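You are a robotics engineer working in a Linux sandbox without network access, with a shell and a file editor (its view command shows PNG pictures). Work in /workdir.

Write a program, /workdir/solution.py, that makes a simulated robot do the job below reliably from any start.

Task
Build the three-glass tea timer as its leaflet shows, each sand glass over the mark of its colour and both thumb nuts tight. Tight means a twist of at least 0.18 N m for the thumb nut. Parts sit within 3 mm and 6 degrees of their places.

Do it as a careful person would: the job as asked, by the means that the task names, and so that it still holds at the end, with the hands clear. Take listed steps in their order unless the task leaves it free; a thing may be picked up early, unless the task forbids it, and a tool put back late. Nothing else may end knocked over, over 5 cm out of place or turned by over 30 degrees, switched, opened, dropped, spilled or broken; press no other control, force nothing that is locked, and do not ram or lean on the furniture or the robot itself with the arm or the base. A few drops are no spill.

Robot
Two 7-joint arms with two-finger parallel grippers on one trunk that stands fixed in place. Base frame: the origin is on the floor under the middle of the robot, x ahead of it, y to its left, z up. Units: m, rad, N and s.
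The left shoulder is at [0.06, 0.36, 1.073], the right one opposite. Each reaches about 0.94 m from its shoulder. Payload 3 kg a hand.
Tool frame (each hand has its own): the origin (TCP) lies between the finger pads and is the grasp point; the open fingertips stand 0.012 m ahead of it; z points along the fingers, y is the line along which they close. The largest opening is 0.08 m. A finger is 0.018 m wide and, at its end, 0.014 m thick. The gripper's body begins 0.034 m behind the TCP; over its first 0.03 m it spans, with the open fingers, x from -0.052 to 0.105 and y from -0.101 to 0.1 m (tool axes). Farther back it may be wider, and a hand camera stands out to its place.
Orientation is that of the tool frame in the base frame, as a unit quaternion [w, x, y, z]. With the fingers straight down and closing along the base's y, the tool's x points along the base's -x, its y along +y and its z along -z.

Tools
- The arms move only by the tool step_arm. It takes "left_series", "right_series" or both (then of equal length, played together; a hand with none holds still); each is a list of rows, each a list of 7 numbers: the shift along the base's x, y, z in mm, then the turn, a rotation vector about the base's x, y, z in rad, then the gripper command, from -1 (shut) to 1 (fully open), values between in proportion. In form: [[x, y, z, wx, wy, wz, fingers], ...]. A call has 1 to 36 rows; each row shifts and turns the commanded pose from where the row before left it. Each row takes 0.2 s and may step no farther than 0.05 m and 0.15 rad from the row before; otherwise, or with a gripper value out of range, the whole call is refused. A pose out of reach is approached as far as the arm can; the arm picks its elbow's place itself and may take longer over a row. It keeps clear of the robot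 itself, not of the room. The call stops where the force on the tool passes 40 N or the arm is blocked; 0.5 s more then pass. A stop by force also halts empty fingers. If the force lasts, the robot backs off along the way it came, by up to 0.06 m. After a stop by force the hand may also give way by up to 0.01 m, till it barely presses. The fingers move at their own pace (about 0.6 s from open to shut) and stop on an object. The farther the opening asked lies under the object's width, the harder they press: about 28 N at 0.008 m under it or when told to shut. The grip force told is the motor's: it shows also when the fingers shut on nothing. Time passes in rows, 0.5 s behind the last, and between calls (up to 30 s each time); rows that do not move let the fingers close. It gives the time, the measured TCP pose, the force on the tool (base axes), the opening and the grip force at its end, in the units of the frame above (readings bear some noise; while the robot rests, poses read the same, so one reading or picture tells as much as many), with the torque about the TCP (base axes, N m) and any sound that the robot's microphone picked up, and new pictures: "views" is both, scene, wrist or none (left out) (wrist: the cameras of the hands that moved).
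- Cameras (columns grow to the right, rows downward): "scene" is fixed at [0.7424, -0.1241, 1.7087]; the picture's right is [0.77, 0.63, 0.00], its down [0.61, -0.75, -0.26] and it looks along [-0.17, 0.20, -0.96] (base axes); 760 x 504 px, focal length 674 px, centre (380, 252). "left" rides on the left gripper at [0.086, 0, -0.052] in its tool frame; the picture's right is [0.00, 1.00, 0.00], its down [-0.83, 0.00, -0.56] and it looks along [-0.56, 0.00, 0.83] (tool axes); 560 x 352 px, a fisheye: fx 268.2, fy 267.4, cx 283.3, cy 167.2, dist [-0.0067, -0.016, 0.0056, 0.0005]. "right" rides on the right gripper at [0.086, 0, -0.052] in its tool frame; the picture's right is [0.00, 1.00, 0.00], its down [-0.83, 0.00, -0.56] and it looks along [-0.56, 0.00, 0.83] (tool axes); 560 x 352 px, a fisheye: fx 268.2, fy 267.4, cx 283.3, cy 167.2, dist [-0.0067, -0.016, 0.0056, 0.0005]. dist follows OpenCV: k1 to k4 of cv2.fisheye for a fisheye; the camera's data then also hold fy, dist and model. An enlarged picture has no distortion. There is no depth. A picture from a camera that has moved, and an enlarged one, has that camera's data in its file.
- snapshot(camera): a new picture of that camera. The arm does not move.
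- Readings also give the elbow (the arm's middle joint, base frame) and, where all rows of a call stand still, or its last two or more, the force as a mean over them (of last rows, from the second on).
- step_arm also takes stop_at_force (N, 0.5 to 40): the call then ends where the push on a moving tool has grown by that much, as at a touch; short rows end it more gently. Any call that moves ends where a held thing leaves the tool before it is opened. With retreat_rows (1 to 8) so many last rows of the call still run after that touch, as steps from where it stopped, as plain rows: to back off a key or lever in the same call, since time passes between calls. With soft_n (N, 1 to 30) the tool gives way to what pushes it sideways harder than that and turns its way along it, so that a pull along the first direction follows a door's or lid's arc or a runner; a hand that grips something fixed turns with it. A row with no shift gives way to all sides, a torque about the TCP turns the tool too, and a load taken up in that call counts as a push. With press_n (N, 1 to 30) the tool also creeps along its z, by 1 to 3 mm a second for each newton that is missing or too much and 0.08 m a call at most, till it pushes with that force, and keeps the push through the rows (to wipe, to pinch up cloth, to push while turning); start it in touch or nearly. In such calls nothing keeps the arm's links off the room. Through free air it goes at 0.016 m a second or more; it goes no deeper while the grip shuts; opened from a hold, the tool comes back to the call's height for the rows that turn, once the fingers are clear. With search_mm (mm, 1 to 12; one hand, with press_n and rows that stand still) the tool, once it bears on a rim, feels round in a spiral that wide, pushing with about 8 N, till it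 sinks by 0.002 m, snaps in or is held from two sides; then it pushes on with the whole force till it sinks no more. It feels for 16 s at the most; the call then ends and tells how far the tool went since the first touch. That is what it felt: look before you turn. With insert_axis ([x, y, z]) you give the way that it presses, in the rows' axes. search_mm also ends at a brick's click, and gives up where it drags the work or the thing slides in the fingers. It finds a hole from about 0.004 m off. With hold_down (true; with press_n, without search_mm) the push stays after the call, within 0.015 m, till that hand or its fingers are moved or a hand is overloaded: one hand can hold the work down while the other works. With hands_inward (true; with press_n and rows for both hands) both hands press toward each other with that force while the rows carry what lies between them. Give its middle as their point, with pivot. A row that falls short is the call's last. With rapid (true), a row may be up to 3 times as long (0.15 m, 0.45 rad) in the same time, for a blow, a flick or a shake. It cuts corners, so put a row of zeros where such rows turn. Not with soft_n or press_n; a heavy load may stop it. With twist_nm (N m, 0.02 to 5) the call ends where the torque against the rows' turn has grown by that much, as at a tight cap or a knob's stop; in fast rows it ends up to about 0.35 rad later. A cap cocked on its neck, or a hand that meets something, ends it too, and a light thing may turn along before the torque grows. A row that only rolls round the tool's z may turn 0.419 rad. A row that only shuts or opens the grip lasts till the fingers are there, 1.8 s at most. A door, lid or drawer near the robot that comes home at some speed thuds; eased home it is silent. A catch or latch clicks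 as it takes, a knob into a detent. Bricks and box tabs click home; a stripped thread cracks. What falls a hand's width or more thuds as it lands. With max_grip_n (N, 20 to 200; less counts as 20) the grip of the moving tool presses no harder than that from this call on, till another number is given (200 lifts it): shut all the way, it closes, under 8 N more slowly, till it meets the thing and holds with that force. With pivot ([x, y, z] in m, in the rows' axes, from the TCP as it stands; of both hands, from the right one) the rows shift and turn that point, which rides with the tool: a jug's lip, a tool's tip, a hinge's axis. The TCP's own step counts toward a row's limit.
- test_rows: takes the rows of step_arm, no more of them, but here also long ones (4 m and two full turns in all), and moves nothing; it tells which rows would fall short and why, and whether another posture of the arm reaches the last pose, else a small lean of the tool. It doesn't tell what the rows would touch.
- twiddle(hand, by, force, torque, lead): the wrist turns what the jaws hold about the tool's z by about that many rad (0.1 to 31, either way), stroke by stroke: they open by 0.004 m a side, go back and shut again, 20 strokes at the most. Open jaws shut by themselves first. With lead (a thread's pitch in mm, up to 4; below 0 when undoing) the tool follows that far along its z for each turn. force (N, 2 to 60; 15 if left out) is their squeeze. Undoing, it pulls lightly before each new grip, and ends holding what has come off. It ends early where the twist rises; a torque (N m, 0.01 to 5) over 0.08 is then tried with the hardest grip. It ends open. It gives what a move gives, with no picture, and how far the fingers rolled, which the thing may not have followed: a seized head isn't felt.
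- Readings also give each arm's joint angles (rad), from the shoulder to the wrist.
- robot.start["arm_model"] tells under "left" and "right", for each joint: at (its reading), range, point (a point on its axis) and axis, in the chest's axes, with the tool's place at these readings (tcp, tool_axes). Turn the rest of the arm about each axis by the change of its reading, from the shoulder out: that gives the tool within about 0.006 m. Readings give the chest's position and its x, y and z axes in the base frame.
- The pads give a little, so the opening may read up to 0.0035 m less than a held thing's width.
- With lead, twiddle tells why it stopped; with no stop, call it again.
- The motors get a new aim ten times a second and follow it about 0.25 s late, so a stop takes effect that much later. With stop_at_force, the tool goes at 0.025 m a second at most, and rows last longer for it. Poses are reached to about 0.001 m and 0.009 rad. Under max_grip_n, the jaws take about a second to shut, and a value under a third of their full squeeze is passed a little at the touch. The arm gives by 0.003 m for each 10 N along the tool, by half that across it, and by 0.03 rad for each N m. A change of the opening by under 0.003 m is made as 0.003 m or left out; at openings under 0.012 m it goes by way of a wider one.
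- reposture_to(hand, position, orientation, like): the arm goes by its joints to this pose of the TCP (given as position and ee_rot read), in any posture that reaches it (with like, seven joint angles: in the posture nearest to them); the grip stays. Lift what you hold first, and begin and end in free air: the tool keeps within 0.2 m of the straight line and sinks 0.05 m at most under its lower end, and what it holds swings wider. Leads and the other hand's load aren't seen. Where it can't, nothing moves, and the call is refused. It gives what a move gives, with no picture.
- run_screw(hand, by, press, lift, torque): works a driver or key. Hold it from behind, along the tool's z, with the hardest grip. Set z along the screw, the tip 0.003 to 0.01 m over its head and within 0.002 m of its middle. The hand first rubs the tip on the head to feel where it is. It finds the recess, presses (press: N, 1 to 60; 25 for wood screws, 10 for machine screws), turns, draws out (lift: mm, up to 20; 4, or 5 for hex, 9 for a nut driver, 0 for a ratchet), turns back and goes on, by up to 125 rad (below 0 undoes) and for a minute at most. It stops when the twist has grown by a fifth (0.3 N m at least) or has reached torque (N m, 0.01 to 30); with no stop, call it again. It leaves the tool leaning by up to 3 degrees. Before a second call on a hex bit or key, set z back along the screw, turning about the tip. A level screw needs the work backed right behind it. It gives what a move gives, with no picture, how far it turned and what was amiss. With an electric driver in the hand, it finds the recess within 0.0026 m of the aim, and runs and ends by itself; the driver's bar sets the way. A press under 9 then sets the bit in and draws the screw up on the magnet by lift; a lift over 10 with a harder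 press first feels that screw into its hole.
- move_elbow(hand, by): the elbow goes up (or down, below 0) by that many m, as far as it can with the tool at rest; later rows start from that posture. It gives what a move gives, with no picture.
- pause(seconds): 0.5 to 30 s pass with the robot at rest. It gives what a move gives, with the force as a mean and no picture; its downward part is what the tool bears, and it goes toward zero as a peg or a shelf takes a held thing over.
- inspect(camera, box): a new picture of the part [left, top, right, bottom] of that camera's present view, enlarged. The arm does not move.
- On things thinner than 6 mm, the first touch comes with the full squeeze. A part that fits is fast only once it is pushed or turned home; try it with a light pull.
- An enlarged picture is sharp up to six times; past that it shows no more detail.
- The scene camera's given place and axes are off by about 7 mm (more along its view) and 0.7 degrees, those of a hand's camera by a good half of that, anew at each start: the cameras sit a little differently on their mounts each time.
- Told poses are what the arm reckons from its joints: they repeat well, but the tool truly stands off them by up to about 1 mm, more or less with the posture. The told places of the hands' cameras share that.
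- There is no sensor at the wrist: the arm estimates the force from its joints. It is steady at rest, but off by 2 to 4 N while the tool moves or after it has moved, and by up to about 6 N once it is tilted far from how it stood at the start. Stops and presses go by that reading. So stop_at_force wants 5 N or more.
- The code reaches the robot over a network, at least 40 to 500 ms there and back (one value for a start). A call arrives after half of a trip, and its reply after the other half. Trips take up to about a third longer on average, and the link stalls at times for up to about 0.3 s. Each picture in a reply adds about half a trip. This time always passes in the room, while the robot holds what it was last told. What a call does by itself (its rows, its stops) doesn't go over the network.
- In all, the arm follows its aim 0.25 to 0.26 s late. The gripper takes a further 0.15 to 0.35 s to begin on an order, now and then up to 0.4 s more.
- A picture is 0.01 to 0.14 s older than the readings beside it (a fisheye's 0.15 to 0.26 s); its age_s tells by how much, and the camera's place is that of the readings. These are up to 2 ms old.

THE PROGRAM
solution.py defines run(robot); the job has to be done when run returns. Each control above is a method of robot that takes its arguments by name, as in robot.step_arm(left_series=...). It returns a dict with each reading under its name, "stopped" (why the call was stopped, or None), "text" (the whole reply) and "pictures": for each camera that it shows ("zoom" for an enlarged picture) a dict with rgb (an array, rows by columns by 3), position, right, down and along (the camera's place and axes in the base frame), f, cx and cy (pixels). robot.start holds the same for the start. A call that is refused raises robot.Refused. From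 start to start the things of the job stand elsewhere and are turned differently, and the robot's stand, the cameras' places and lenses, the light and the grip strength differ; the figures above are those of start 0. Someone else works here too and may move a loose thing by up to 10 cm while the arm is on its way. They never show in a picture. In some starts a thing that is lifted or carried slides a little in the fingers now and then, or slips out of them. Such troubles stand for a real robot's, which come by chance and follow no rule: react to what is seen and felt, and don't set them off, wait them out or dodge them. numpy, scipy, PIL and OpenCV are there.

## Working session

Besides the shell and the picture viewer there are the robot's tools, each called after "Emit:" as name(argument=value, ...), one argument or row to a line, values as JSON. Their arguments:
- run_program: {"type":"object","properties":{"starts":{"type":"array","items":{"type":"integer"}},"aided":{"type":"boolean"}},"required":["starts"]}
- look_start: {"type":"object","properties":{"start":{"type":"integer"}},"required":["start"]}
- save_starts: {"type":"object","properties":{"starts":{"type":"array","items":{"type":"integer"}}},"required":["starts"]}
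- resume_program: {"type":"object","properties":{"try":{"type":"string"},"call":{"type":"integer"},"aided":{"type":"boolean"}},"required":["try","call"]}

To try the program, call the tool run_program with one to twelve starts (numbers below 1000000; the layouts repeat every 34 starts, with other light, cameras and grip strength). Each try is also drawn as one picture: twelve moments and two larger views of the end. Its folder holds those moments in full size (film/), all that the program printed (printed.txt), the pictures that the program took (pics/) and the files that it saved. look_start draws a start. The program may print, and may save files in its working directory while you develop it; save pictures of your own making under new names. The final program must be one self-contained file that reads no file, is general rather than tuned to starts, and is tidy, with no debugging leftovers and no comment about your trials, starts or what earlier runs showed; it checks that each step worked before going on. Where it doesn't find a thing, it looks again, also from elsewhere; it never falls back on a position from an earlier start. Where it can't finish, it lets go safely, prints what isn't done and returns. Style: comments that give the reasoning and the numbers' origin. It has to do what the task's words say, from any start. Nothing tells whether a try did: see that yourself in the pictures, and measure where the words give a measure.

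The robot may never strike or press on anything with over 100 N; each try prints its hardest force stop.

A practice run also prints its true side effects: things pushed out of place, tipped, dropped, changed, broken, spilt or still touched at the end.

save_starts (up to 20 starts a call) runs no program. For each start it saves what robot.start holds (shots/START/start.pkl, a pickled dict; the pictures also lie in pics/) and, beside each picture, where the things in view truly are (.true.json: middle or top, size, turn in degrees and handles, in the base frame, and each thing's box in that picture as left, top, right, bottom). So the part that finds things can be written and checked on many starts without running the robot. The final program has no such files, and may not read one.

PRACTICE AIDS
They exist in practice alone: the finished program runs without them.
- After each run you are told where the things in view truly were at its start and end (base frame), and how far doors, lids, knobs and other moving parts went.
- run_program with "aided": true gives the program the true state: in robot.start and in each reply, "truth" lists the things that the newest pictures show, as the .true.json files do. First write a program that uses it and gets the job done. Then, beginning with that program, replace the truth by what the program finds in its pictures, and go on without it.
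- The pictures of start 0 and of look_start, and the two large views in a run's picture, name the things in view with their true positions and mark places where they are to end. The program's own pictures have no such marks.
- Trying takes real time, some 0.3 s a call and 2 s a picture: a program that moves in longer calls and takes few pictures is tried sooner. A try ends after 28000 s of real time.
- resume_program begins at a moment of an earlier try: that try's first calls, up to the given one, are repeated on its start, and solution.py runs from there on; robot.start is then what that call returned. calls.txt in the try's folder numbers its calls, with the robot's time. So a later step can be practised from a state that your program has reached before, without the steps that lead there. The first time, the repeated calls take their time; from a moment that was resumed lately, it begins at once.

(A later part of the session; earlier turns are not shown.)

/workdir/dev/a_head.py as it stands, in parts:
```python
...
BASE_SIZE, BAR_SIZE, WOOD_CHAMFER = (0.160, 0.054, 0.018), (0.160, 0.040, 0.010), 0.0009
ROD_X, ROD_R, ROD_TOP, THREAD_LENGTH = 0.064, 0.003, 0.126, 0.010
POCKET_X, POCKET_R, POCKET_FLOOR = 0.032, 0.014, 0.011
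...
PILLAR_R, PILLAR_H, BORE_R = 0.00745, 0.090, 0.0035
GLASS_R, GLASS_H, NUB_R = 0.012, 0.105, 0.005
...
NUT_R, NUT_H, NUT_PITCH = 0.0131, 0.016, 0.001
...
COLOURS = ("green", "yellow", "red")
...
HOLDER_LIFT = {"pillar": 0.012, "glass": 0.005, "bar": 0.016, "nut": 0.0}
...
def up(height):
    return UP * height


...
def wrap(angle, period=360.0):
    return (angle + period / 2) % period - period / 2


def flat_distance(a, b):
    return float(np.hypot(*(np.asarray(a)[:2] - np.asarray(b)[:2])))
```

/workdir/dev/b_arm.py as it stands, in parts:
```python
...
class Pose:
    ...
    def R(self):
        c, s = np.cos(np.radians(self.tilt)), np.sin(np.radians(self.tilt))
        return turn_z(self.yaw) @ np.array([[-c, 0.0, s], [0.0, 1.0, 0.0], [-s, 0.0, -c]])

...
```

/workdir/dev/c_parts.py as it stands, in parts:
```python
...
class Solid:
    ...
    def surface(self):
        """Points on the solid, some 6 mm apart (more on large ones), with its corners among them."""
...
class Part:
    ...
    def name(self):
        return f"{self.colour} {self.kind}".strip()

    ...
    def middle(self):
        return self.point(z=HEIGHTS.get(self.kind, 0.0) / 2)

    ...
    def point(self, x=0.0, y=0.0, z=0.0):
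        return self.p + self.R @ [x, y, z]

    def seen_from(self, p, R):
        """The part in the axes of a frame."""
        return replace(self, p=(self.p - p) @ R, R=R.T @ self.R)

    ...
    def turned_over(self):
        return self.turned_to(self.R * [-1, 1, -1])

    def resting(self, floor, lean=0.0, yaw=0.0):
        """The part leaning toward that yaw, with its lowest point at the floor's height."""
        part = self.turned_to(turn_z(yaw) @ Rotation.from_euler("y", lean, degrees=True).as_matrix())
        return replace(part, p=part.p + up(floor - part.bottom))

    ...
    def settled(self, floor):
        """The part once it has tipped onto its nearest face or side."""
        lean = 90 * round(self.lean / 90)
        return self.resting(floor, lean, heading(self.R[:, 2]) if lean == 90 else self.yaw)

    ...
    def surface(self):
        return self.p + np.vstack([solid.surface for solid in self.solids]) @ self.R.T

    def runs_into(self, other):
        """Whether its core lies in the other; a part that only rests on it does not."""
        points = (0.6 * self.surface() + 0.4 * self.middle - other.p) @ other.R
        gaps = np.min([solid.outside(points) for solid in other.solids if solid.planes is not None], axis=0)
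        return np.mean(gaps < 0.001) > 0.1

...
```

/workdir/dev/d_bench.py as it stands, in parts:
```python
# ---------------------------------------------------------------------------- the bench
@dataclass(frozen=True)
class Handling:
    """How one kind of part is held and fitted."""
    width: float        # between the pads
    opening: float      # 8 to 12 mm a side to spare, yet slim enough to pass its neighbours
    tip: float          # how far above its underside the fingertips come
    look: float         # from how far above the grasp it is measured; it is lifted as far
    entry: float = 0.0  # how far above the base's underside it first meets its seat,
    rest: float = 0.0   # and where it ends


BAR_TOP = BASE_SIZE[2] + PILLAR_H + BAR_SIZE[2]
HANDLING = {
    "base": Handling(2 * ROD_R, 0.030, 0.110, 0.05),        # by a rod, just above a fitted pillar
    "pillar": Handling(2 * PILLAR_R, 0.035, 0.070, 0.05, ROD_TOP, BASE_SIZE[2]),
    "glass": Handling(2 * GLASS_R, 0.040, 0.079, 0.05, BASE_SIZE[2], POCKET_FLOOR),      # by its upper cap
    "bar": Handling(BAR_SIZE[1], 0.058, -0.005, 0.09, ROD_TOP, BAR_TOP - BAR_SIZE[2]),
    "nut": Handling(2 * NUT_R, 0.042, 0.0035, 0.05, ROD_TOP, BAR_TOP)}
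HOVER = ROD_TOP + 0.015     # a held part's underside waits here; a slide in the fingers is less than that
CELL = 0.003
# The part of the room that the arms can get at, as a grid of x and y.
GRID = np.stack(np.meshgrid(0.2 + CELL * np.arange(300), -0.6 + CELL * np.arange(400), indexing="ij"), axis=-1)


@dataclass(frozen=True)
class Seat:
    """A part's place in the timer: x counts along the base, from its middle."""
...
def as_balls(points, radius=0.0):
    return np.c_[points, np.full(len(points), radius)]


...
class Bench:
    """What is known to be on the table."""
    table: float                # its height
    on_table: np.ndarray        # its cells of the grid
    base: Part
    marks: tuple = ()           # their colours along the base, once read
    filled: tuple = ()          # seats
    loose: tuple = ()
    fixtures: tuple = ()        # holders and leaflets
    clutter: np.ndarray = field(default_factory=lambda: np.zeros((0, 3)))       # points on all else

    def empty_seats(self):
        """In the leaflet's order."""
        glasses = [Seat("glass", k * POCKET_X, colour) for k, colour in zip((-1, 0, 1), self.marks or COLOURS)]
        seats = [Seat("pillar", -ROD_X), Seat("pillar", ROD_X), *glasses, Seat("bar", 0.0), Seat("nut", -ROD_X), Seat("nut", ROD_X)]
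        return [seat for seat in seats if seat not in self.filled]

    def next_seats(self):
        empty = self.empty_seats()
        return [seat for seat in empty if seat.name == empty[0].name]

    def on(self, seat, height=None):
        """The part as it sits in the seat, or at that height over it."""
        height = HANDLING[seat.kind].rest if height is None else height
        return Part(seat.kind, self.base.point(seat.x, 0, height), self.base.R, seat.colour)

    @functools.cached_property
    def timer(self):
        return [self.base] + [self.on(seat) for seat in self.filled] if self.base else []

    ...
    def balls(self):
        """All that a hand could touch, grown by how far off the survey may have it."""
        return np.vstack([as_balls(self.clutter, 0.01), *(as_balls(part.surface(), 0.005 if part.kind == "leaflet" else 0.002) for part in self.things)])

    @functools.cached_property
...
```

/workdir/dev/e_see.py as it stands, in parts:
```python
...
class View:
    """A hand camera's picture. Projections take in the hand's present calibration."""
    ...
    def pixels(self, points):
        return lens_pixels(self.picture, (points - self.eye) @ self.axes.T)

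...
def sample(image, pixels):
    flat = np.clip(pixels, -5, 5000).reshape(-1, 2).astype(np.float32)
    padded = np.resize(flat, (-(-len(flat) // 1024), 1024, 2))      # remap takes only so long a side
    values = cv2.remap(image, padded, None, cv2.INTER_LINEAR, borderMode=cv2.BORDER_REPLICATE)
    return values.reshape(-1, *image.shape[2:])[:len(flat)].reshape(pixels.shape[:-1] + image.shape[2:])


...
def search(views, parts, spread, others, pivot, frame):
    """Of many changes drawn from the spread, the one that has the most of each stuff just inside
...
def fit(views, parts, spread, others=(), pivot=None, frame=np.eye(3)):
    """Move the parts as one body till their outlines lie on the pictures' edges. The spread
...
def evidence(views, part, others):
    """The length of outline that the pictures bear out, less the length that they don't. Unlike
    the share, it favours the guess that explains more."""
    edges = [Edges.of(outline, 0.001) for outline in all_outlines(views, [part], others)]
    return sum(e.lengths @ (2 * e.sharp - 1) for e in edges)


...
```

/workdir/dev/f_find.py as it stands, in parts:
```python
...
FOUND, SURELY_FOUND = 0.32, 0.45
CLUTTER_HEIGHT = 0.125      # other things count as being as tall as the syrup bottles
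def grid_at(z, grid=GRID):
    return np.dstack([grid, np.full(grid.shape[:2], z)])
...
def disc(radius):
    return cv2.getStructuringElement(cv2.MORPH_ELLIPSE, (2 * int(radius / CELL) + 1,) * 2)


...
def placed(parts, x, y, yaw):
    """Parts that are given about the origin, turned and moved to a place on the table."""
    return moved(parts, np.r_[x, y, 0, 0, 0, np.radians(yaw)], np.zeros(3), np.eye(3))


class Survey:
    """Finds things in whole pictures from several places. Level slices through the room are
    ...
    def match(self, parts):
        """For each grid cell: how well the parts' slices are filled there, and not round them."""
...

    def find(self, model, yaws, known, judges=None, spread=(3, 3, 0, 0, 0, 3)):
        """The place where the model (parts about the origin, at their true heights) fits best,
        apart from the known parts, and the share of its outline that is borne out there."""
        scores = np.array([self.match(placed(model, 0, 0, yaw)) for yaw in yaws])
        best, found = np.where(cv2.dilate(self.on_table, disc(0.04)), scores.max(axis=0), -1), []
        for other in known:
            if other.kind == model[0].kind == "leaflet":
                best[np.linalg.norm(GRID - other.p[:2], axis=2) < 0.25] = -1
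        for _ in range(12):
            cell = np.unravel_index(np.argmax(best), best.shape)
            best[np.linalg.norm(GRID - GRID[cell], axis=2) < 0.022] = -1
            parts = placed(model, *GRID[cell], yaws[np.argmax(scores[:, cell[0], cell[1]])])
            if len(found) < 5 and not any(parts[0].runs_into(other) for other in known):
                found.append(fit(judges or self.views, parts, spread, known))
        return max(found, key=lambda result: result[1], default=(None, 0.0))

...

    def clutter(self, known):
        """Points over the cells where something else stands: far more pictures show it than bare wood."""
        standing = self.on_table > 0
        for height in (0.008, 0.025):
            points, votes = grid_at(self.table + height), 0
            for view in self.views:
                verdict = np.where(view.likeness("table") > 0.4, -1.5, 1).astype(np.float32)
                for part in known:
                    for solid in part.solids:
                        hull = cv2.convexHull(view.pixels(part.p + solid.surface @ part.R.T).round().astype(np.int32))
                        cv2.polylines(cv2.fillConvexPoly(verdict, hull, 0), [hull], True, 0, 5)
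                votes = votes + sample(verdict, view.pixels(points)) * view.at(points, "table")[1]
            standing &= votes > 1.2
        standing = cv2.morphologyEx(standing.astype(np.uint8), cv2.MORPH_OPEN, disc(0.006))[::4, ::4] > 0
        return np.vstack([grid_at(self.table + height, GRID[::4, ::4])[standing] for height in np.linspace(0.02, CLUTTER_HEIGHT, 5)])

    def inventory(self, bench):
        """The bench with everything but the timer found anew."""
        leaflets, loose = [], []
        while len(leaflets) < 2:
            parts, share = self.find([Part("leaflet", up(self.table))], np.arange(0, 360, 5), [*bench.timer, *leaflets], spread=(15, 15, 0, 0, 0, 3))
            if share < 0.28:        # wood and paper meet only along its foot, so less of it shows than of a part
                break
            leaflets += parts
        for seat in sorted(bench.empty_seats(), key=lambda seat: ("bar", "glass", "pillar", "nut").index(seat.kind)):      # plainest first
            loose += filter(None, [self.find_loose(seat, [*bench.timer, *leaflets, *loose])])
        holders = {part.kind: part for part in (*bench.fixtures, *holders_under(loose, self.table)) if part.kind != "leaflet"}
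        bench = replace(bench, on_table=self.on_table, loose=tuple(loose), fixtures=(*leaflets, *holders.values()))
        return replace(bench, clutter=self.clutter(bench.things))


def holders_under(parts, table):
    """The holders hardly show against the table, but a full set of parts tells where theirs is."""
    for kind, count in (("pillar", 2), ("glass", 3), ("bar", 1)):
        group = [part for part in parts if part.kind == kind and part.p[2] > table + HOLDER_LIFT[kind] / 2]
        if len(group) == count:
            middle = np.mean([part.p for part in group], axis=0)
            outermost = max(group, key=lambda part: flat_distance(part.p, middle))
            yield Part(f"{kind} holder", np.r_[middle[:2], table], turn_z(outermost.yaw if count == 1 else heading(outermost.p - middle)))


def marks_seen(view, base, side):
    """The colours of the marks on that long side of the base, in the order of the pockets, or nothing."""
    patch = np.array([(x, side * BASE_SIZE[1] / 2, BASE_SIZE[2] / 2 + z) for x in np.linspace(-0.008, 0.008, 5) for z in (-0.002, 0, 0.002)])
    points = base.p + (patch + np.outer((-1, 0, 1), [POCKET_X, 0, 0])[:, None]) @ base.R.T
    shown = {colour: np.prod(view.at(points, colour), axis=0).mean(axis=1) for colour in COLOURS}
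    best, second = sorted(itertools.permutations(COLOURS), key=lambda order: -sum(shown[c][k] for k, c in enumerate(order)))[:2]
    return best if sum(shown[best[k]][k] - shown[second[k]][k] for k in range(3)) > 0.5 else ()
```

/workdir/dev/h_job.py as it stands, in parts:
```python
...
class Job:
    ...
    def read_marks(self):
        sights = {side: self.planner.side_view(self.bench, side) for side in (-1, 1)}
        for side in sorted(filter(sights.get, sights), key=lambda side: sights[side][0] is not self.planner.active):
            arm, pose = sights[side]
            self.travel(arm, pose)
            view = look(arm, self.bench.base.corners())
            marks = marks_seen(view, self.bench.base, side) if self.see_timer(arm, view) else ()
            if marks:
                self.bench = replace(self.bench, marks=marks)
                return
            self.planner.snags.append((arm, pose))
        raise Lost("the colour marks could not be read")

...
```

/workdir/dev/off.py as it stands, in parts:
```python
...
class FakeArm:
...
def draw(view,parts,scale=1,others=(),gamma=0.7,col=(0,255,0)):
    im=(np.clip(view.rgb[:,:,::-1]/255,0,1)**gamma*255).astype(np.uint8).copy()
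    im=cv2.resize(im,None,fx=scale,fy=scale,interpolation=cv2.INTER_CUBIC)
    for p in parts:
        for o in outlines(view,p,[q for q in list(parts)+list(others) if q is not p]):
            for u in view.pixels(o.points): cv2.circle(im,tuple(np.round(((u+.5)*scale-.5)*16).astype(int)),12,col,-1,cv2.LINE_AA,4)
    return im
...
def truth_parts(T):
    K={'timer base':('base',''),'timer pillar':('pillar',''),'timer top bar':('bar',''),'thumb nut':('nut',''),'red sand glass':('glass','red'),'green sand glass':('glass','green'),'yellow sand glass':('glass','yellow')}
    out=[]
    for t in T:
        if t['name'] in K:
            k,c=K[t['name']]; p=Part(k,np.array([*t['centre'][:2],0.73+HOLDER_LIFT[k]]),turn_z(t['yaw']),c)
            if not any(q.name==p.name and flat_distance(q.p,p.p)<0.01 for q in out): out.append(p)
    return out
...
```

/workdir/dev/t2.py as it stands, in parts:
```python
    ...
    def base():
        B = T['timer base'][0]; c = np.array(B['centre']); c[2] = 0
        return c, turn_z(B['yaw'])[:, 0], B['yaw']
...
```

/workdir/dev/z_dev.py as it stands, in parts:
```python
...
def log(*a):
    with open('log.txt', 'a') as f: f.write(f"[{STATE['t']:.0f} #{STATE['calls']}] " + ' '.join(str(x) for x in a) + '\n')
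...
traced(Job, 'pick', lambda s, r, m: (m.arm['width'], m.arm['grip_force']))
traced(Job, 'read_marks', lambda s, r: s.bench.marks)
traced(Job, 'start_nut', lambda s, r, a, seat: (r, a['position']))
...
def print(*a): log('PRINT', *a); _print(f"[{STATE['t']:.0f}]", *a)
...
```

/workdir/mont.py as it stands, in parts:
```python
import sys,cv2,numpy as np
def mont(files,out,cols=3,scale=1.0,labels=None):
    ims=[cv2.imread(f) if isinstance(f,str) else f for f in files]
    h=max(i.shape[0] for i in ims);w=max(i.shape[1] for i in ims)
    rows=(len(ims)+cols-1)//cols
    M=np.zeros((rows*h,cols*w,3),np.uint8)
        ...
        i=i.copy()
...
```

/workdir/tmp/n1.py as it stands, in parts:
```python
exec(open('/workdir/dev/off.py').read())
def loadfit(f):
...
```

```bash
cd /workdir; python3 - <<'EOF'
p='dev/d_bench.py'; s=open(p).read()
a=s.index('@dataclass(frozen=True)\nclass Handling'); b=s.index('HOVER = ROD_TOP')
s=s[:a]+'''@dataclass(frozen=True)
class Handling:
    """How one kind of part is held and fitted."""
    width: float        # between the pads
    opening: float      # 8 to 12 mm a side to spare, yet slim enough to pass its neighbours
    holds: tuple        # places for the TCP in its own axes, the best first
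    tip: float          # how far the fingertips stay over its underside
    look: float         # from how far above the grasp it is measured; it is lifted as far
    entry: float = 0.0  # how far above the base's underside it first meets its seat,
    rest: float = 0.0   # and where it ends


HANDLING = {
    # By a rod, just above a fitted pillar.
    "base": Handling(2 * ROD_R, 0.030, ((-ROD_X, 0, 0.123), (ROD_X, 0, 0.123)), 0.0, 0.05),
    # So near its top that the rod's end stays short of the gripper's body.
    "pillar": Handling(2 * PILLAR_R, 0.035, ((0, 0, 0.082), (0, 0, 0.045)), 0.0, 0.05, ROD_TOP, BASE_SIZE[2]),
    # By a cap, never by the glass.
    "glass": Handling(2 * GLASS_R, 0.040, ((0, 0, 0.090), (0, 0, 0.007)), 0.0, 0.05, BASE_SIZE[2], POCKET_FLOOR),
    # Between or beyond the ribs of its holder.
    "bar": Handling(BAR_SIZE[1], 0.058, tuple((x, 0, 0.005) for x in (0, -0.025, 0.025, -0.068, 0.068)), -0.004, 0.09,
                    ROD_TOP, BAR_TOP - BAR_SIZE[2]),
    "nut": Handling(2 * NUT_R, 0.042, ((0, 0, 0.0155),), 0.002, 0.05, ROD_TOP, BAR_TOP)}
'''+s[b:]
s=s.replace('''    clutter: np.ndarray = field(default_factory=lambda: np.zeros((0, 3)))       # points on all else
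''','''    clutter: np.ndarray = field(default_factory=lambda: np.zeros((0, 3)))       # points on all else
    decoys: tuple = ()          # what the survey took for parts, but a closer look did not
''')
s=s.replace('''        empty = self.empty_seats()
        return [seat for seat in empty if seat.name == empty[0].name]
''','''        """The glasses may go in in any order, so one that has fallen on the base comes first."""
        empty = self.empty_seats()
        names = [seat.name for seat in empty if seat.kind == empty[0].kind]
        names = [part.name for part in self.loose if part.name in names and flat_distance(part.middle, self.base.p) < ROD_X] or names
        return [seat for seat in empty if seat.name == names[0]]
''')
s=s.replace('''        return Part(seat.kind, self.base.point(seat.x, 0, height), self.base.R, seat.colour)
''','''        return Part(seat.kind, self.base.point(seat.x, 0, height), self.base.R, seat.colour)

    def emptied(self, seat):
        return replace(self, filled=tuple(other for other in self.filled if other != seat))
''')
s=s.replace('''        return np.vstack([as_balls(self.clutter, 0.01), *(as_balls(part.surface(), 0.005 if part.kind == "leaflet" else 0.002) for part in self.things)])
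''','''        return np.vstack([as_balls(self.clutter, 0.01), *(as_balls(part.surface(), 0.002) for part in (*self.timer, *self.loose)),
                          *(as_balls(part.surface(), 0.005 * (part.kind == "leaflet")) for part in self.fixtures)])
''')
open(p,'w').write(s)

p='dev/f_find.py'; s=open(p).read()
s=s.replace('''CLUTTER_HEIGHT = 0.125      # other things count as being as tall as the syrup bottles
def grid_at''','''PERHAPS = 0.2               # enough to go and look closely
SEEN = 0.45                 # in a close picture: 0.6 and more where the part is there
CLUTTER_HEIGHT = 0.125      # other things count as being as tall as the syrup bottles
# How a part may come to rest after a fall: the height of its lowest point over the table, and its
# lean. The holders and the base are 12 to 18 mm high, which one height and a free fit cover.
FALLS = {"pillar": [(0, 90), (0.014, 90), (0, 65), (0.014, 0)],
         "glass": [(0, 90), (0.014, 90), (0, 65), (0, 115), (0.014, 0)],
         "bar": [(0, 8), (0.014, 0), (0, 45), (BAR_TOP, 0)],
         "nut": [(0, 90), (0.014, 0), (BAR_TOP, 0)]}
FREE = (3, 3, 5, 8, 8, 5)   # how far such a guess may be off


def grid_at''')
a=s.index('    def find(self, model'); b=s.index('    def clutter(self')
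s=s[:a]+'''    def find(self, model, yaws, known, judges=None, spread=(3, 3, 0, 0, 0, 3), decoys=()):
        """The place where the model (parts about the origin, at their true heights) fits best,
        apart from the known parts, and the share of its outline that is borne out there."""
        scores = np.array([self.match(placed(model, 0, 0, yaw)) for yaw in yaws])
        best, found = np.where(cv2.dilate(self.on_table, disc(0.04)), scores.max(axis=0), -1), []
        for other in known:
            if other.kind == model[0].kind == "leaflet":
                best[np.linalg.norm(GRID - other.p[:2], axis=2) < 0.25] = -1
        for _ in range(12):
            cell = np.unravel_index(np.argmax(best), best.shape)
            best[np.linalg.norm(GRID - GRID[cell], axis=2) < 0.022] = -1
            parts = placed(model, *GRID[cell], yaws[np.argmax(scores[:, cell[0], cell[1]])])
            if len(found) < 5 and not any(parts[0].runs_into(other) for other in known):
                parts, share = fit(judges or self.views, parts, spread, known)
                doubts = sum(decoy.name == parts[0].name and flat_distance(decoy.middle, parts[0].middle) < 0.025 for decoy in decoys)
                found.append((parts, share * 0.6 ** doubts))
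        return max(found, key=lambda result: result[1], default=(None, 0.0))

    def find_base(self, bench, **options):
        """The base with what is on it, or None. Its two ends look alike: it is taken to have turned least."""
        model = [part.seen_from(bench.base.p - up(self.table), bench.base.R) for part in bench.timer]
        timer, share = self.find(model, bench.base.yaw + np.arange(-90, 90, 6), (), **options)
        return timer[0] if share > FOUND else None

    def share_in(self, bench, seat):
        others = [part for part in bench.timer if np.linalg.norm(part.p - bench.on(seat).p) > 0.001]
        return fit(self.views, [bench.on(seat)], (1.5, 1.5, 1, 1, 1, 1), others)[1]

    def check_seats(self, bench):
        """The bench without the parts that have left their seats. None can leave from under the bar or a nut."""
        for seat in bench.filled[::-1]:
            on_top = seat.kind == bench.filled[-1].kind
            if on_top and seat.kind in ("glass", "bar") and self.share_in(bench, seat) < FOUND:
                bench = bench.emptied(seat)
        return bench

    def find_standing(self, seat, known, decoys):
        """The likeliest part for the seat that stands on its holder or on the table, and its share."""
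        best = None, 0.0
        for lift in sorted({HOLDER_LIFT[seat.kind], 0.0}, reverse=True):
            if best[1] < SURELY_FOUND:
                model = [Part(seat.kind, up(self.table + lift), colour=seat.colour)]
                best = max(best, self.find(model, np.arange(0, 180, 6) if seat.kind == "bar" else (0,), known, decoys=decoys),
                           key=lambda result: result[1])
        return best

    def find_fallen(self, seat, known, bench):
        """The likeliest part for the seat that has fallen into it or anywhere else, and its share."""
        best = ([bench.on(seat)], self.share_in(bench, seat)) if seat.kind != "nut" else (None, 0.0)
        for floor, lean in FALLS[seat.kind]:
            if best[1] < SURELY_FOUND + 0.1:
                part = Part(seat.kind, np.zeros(3), colour=seat.colour).resting(self.table + floor, lean)
                yaws = np.arange(0, 360, 12) if lean or seat.kind == "bar" else (0,)
                best = max(best, self.find([part], yaws, known, spread=FREE, decoys=bench.decoys), key=lambda result: result[1])
        return best

    def find_loose(self, bench, seats, known):
        """Parts for the seats, the plainest kinds first, and all that stand before any that have fallen.
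        A part is sure only where it stood before: from afar, a nut looks the same either way up."""
        loose, missing = [], []
        for seat in sorted(seats, key=lambda seat: ("bar", "glass", "pillar", "nut").index(seat.kind)):
            parts, share = self.find_standing(seat, [*known, *loose], bench.decoys)
            stayed = share > FOUND and (not bench.loose and not bench.filled or any(
                old.name == seat.name and old.sure and old.lean < 1 and np.linalg.norm(old.p - parts[0].p) < 0.006 for old in bench.loose))
            if stayed or share > SURELY_FOUND + 0.1:
                loose.append(replace(parts[0], sure=stayed))
            else:
                missing.append(seat)
        for seat in missing:
            parts, share = max(self.find_standing(seat, [*known, *loose], bench.decoys), self.find_fallen(seat, [*known, *loose], bench),
                               key=lambda result: result[1])
            if share > PERHAPS:
                loose.append(replace(parts[0], sure=False))
        return loose

'''+s[b:]
a=s.index('    def inventory(self'); b=s.index('def holders_under')
s=s[:a]+'''    def inventory(self, bench, held):
        """The bench with everything but the base and the held parts found anew."""
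        bench, leaflets = self.check_seats(bench), []
        while len(leaflets) < 2:
            parts, share = self.find([Part("leaflet", up(self.table))], np.arange(0, 360, 5), [*bench.timer, *leaflets], spread=(15, 15, 0, 0, 0, 3))
            if share < 0.28:        # wood and paper meet only along its foot, so less of it shows than of a part
                break
            leaflets += parts
        seats = bench.empty_seats()
        for part in held:
            seats = [seat for seat in seats if seat is not next((seat for seat in seats if seat.name == part.name), None)]
        loose = self.find_loose(bench, seats, [*bench.timer, *leaflets])
        holders = {part.kind: part for part in (*bench.fixtures, *holders_under(loose, self.table)) if part.kind != "leaflet"}
        bench = replace(bench, on_table=self.on_table, loose=tuple(loose), fixtures=(*leaflets, *holders.values()))
        return replace(bench, clutter=self.clutter(bench.things))


'''+s[b:]
s=s.replace('''part.kind == kind and part.p[2] > table + HOLDER_LIFT[kind] / 2]''','''part.kind == kind and abs(part.p[2] - table - HOLDER_LIFT[kind]) < 1e-6]''')
a=s.index('def marks_seen')
s=s[:a]+'''def how_it_rests(views, part, bench):
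    """The part as close pictures show it, or None. The survey may have it any way round."""
    floor = max(part.bottom, bench.table)
    guesses = [part, part.resting(floor, 0, part.yaw)]
    if part.kind != "bar":
        guesses += [part.turned_over(), part.resting(floor, 180), *(part.resting(floor, 90, yaw) for yaw in range(0, 360, 45))]
    others = [*bench.timer, *bench.loose]
    fits = [fit(views, [guess], (5, 5, 5, 10, 10, 12), others) for guess in guesses]
    found = [parts[0] for parts, share in fits if share > SEEN and parts[0].bottom > bench.table - 0.0025]
    if not found:
        return None
    part = max(found, key=lambda part: evidence(views, part, others))
    if abs(wrap(part.lean, 90)) < 5:        # square to the table, for all that the pictures can tell
        part = part.settled(bench.table if part.bottom < bench.table + 0.002 else part.bottom)
    return replace(part, sure=True)


def marks_seen(view, base, side):
    """The colours of the marks on that long side of the base, in the order of the pockets, or nothing.
    That side may lie in shadow, so the three are only compared with each other."""
    patch = np.array([(x, side * BASE_SIZE[1] / 2, BASE_SIZE[2] / 2 + z) for x in np.linspace(-0.011, 0.011, 23) for z in (-0.002, 0, 0.002)])
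    points = base.p + (patch + np.outer((-1, 0, 1), [POCKET_X, 0, 0])[:, None]) @ base.R.T
    red, green, blue = np.log(np.median(sample(view.rgb, view.pixels(points)), axis=1) + 1).T
    greenness, blueness = green - red, blue - (red + green) / 2
    order = np.argsort(-greenness)      # green, yellow, red
    if np.diff(greenness[order]).max() > -0.12 or np.argmin(blueness) != order[1]:
        return ()
    return tuple(COLOURS[k] for k in np.argsort(order))
'''
open(p,'w').write(s)
EOF
sed -i 's/0.73+HOLDER_LIFT\[k\]/0.73+HOLDER_LIFT.get(k,0)/' dev/off.py
cat >> dev/off.py <<'EOF'
def mkview(d):
    a=FakeArm(d['hand']); a.camera_error=d['err']; a.table_colour=d['col']; a.w=d['w']
    pic=dict(d['pic'])
    if pic['rgb'].ndim<3: pic['rgb']=cv2.imdecode(pic['rgb'],1)
    return View(a,pic)
def loadfit(f):
    d=pickle.load(open(f,'rb')); return mkview(d),d
def loadsurvey(f):
    d=pickle.load(open(f,'rb')); P=lambda L:[Part(*q) for q in L]
    return [mkview(v) for v in d['views']],d,P(d['timer']),P(d['fixtures']),P(d['loose'])
EOF
cat > tmp/mk.py <<'EOF'
exec(open('/workdir/dev/off.py').read())
import re
for f in sorted(glob.glob('runs/01[68]_*/log.txt')):
    L=open(f).read().splitlines()
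    for i,l in enumerate(L):
        if 'read_marks' in l or 'marks could not' in l:
            for k in (2,1):
                m=re.search(r'fit(\d+) see_timer',L[i-k])
                if not m: continue
                v,d=loadfit(f.replace('log.txt','fit%03d.pkl'%int(m[1]))); parts=[Part(*q) for q in d['parts']]
                [b,*_],s=fit([v],parts,d['spread']); side=np.sign((v.eye-b.p)@b.R[:,1])
                patch = np.array([(x, side * BASE_SIZE[1] / 2, BASE_SIZE[2] / 2 + z) for x in np.linspace(-0.011, 0.011, 23) for z in (-0.002, 0, 0.002)])
                points = b.p + (patch + np.outer((-1, 0, 1), [POCKET_X, 0, 0])[:, None]) @ b.R.T
                c=np.median(sample(v.rgb, v.pixels(points)), axis=1); r,g,bl=np.log(c+1).T
                print(f[5:17],m[1],marks_seen(v,b,side),np.round(g-r,2),np.round(bl-(r+g)/2,2),c.mean().round(), l[-32:] if k==1 else '')
EOF
cp dev/g_plan.py tmp/g_old.py; python3 tmp/mk.py
```

```text
016_start1/l 14 () [-0.58 -0.58 -0.58] [-0.88 -0.86 -0.82] 29.0 
016_start1/l 15 ('red', 'yellow', 'green') [-0.83 -0.44  0.03] [-0.88 -1.08 -0.62] 58.0 arks ('red', 'yellow', 'green') 
016_start27/ 13 ('green', 'yellow', 'red') [ 0.08 -0.37 -0.7 ] [-0.47 -1.05 -0.71] 62.0 arks ('green', 'yellow', 'red') 
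016_start4/l 13 () [-0.51 -0.51 -0.51] [-0.83 -0.82 -0.79] 36.0 
016_start4/l 14 ('red', 'yellow', 'green') [-0.69 -0.41  0.01] [-0.79 -1.03 -0.61] 44.0  colour marks could not be read.
016_start4/l 15 () [-0.51 -0.51 -0.49] [-0.79 -0.79 -0.76] 38.0 
016_start4/l 16 ('red', 'yellow', 'green') [-0.68 -0.42 -0.03] [-0.57 -0.93 -0.54] 50.0  colour marks could not be read.
016_start4/l 18 () [-0.5  -0.49 -0.51] [-0.81 -0.81 -0.79] 36.0 
016_start4/l 19 ('red', 'yellow', 'green') [-0.76 -0.43  0.05] [-0.72 -1.06 -0.52] 41.0 arks ('red', 'yellow', 'green') 
```

```bash
cd /workdir; cat > tmp/s1.py <<'EOF'
exec(open('/workdir/dev/off.py').read())
import time
NAMES = {'base': 'timer base', 'pillar': 'timer pillar', 'bar': 'timer top bar', 'nut': 'thumb nut'}
def go(s,k):
    f=f'runs/018_start{s}/survey{k}.pkl'
    if not os.path.exists(f): return
    V,d,timer,fx,_=loadsurvey(f); prev=loadsurvey(f'runs/018_start{s}/survey1.pkl')[4]
    sv=Survey(V,d['table']); t=time.time()
    b=Bench(d['table'],sv.on_table,timer[0],filled=tuple(Seat(*x) for x in d['filled']),loose=tuple(prev),fixtures=tuple(fx))
    log=[]; _f=Survey.find
    def find(self,model,*a,**kw):
        r=_f(self,model,*a,**kw)
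        if model[0].kind!='leaflet': log.append(f"{model[0].name[:3]}{model[0].kind[0]}/{model[0].lean:.0f}@{(model[0].bottom-self.table)*1000:.0f}:{r[1]:.2f}")
        return r
    Survey.find=find; b2=sv.inventory(b,[]); Survey.find=_f
    print(f'== {s} {k} {time.time()-t:.0f}s filled',len(b.filled),len(b2.filled),' '.join(log))
    for p in b2.loose:
        if not p.sure:
            n=NAMES.get(p.kind) or f'{p.colour} sand glass'; T=[t for t in d['truth'] if t['name']==n]
            t=min(T,key=lambda t:np.linalg.norm(p.middle-t['centre'])) if T else None
            print('  ',p.name,p.middle.round(3),f'lean {p.lean:.0f}', t and (np.round(1000*(p.middle-t['centre'])),t['tilt']))
    print('   missing',len(b2.empty_seats())-len(b2.loose),flush=True)
    pickle.dump([(q.kind,q.p,q.R,q.colour,q.sure) for q in b2.loose],open(f'tmp/loose{s}_{k}.pkl','wb'))
    for i in (1,2,4,5): cv2.imwrite(f'tmp/sv{s}_{k}_{i}.jpg',draw(V[i],[p for p in b2.loose if not p.sure],1.5,b2.timer))
for a in sys.argv[1:]: go(*map(int,a.split(':')))
EOF
export OMP_NUM_THREADS=1; (python3 tmp/s1.py 5:4 6:3 7:4 > tmp/o1.txt 2>&1 &  python3 tmp/s1.py 10:4 11:4 13:4 > tmp/o2.txt 2>&1; wait); cat tmp/o1.txt tmp/o2.txt
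```

```text
== 5 4 28s filled 2 1 barb/0@16:0.53 greg/0@5:0.10 greg/0@0:0.12 yelg/0@5:0.56 redg/0@5:0.42 redg/0@0:0.37 pilp/0@12:0.27 pilp/0@0:0.34 nutn/0@0:0.75 nutn/0@0:0.30 greg/0@5:0.11 greg/0@0:0.12 greg/90@0:0.62 pilp/0@12:0.27 pilp/0@0:0.34 pilp/90@0:0.59 nutn/0@0:0.41 nutn/90@0:0.34 nutn/0@14:0.52 nutn/0@118:0.20
   yellow glass [0.573 0.071 0.788] lean 0 (array([ 1., -1.,  6.]), 0)
   green glass [0.532 0.031 0.745] lean 89 (array([ 2., -1.,  3.]), 90)
   pillar [0.684 0.1   0.737] lean 85 (array([-2., -0., -0.]), 90)
   nut [0.842 0.235 0.751] lean 1 (array([-8., -7., 13.]), 0)
   missing 0
== 6 3 15s filled 2 2 barb/0@16:0.75 yelg/0@5:0.66 redg/0@5:0.50 pilp/0@12:0.61 nutn/0@0:0.65 nutn/0@0:0.27 nutn/0@0:0.27 nutn/90@0:0.28 nutn/0@14:0.40 nutn/0@118:0.13
   pillar [0.765 0.141 0.787] lean 0 (array([-1., -0., 12.]), 0)
   nut [0.811 0.    0.747] lean 1 (array([-13.,  -2.,   9.]), 0)
   missing 0
== 7 4 28s filled 2 2 barb/0@16:0.69 yelg/0@5:0.46 redg/0@5:0.63 pilp/0@12:0.66 nutn/0@0:0.44 nutn/0@0:0.44 yelg/0@5:0.46 yelg/90@0:0.16 yelg/90@14:0.19 yelg/65@0:0.22 yelg/115@0:0.27 yelg/0@14:0.69 nutn/0@0:0.44 nutn/90@0:0.30 nutn/0@14:0.46 nutn/0@118:0.38 nutn/0@0:0.43 nutn/90@0:0.31 nutn/0@14:0.46 nutn/0@118:0.38
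   bar [0.419 0.214 0.751] lean 0 (array([-2., -1.,  0.]), 0)
   yellow glass [0.399 0.024 0.799] lean 1 (array([-1., -2.,  1.]), 0)
   nut [0.577 0.17  0.753] lean 0 (array([-5., -3., 10.]), 83)
   nut [0.601 0.193 0.743] lean 1 (array([-3., -1.,  5.]), 0)
   missing 0
== 10 4 39s filled 2 2 barb/0@16:0.38 barb/0@0:0.65 yelg/0@5:0.25 yelg/0@0:0.17 redg/0@5:0.18 redg/0@0:0.14 pilp/0@12:0.19 pilp/0@0:0.20 nutn/0@0:0.52 nutn/0@0:0.52 yelg/0@5:0.25 yelg/0@0:0.17 yelg/90@0:0.69 redg/0@5:0.18 redg/0@0:0.14 redg/90@0:0.63 pilp/0@12:0.19 pilp/0@0:0.27 pilp/90@0:0.52 pilp/90@14:0.19 pilp/65@0:0.15 pilp/0@14:0.23 nutn/0@0:0.47 nutn/90@0:0.38 nutn/0@14:0.36 nutn/0@118:0.18 nutn/0@0:0.22 nutn/90@0:0.16 nutn/0@14:0.32 nutn/0@118:0.18
   bar [0.554 0.022 0.735] lean 0 (array([-1., -1., -0.]), 180)
   yellow glass [ 0.507 -0.101  0.741] lean 88 (array([-0., -2., -1.]), 90)
   red glass [ 0.385 -0.024  0.741] lean 90 (array([-1.,  0., -1.]), 90)
   pillar [ 0.711 -0.084  0.744] lean 89 (array([ 1., -2., -5.]), 90)
   nut [ 0.405 -0.006  0.738] lean 0 (array([-0., -1., -0.]), 0)
   nut [0.404 0.001 0.748] lean 1 (array([-1.,  6., 10.]), 0)
   missing 0
== 11 4 60s filled 2 1 barb/0@16:0.54 greg/0@5:0.14 greg/0@0:0.13 yelg/0@5:0.15 yelg/0@0:0.11 redg/0@5:0.14 redg/0@0:0.13 pilp/0@12:0.42 pilp/0@0:0.42 nutn/0@0:0.41 nutn/0@0:0.41 barb/0@16:0.54 barb/8@0:0.08 barb/0@14:0.62 greg/0@5:0.14 greg/0@0:0.13 greg/90@0:0.52 greg/90@14:0.56 yelg/0@5:0.15 yelg/0@0:0.11 yelg/90@0:0.38 yelg/90@14:0.38 yelg/65@0:0.27 yelg/115@0:0.37 yelg/0@14:0.21 redg/0@5:0.14 redg/0@0:0.13 redg/90@0:0.41 redg/90@14:0.40 redg/65@0:0.26 redg/115@0:0.29 redg/0@14:0.26 pilp/0@12:0.41 pilp/0@0:0.46 pilp/90@0:0.12 pilp/90@14:0.15 pilp/65@0:0.20 pilp/0@14:0.42 nutn/0@0:0.37 nutn/90@0:0.40 nutn/0@14:0.56 nutn/0@0:0.37 nutn/90@0:0.38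 nutn/0@14:0.28 nutn/0@118:0.19
   bar [0.461 0.089 0.755] lean 3 (array([ 2., -3.,  4.]), 0)
   green glass [0.599 0.113 0.762] lean 94 (array([ 1., -1.,  8.]), 107)
   yellow glass [0.512 0.014 0.748] lean 87 (array([ 0., -3.,  6.]), 90)
   red glass [0.703 0.015 0.749] lean 101 (array([-1., -6.,  7.]), 90)
   pillar [0.725 0.023 0.776] lean 0 (array([ 2., -1.,  1.]), 0)
   nut [ 0.499 -0.121  0.753] lean 1 (array([ 3.,  9., 15.]), 180)
   nut [0.853 0.07  0.739] lean 90 (array([ 3., -4.,  1.]), 0)
   missing 0
== 13 4 43s filled 2 2 barb/0@16:0.26 barb/0@0:0.57 yelg/0@5:0.16 yelg/0@0:0.23 redg/0@5:0.50 pilp/0@12:0.54 nutn/0@0:0.56 nutn/0@0:0.53 yelg/0@5:0.14 yelg/0@0:0.23 yelg/90@0:0.54 yelg/90@14:0.43 yelg/65@0:0.32 yelg/115@0:0.24 yelg/0@14:0.20 redg/0@5:0.50 redg/90@0:0.23 redg/90@14:0.29 redg/65@0:0.22 redg/115@0:0.29 redg/0@14:0.46 pilp/0@12:0.54 pilp/90@0:0.13 pilp/90@14:0.21 pilp/65@0:0.21 pilp/0@14:0.54
   bar [0.479 0.007 0.734] lean 0 (array([-2.,  2., -1.]), 0)
   nut [ 0.578 -0.136  0.737] lean 0 (array([ -53., -271.,   -1.]), 0)
   yellow glass [ 0.607 -0.104  0.738] lean 89 (array([ 6.,  7., -4.]), 90)
   red glass [ 0.59  -0.037  0.787] lean 0 (array([0., 6., 5.]), 0)
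   pillar [ 0.684 -0.053  0.779] lean 4 (array([  2.,   3., -14.]), 0)
   missing 0
```

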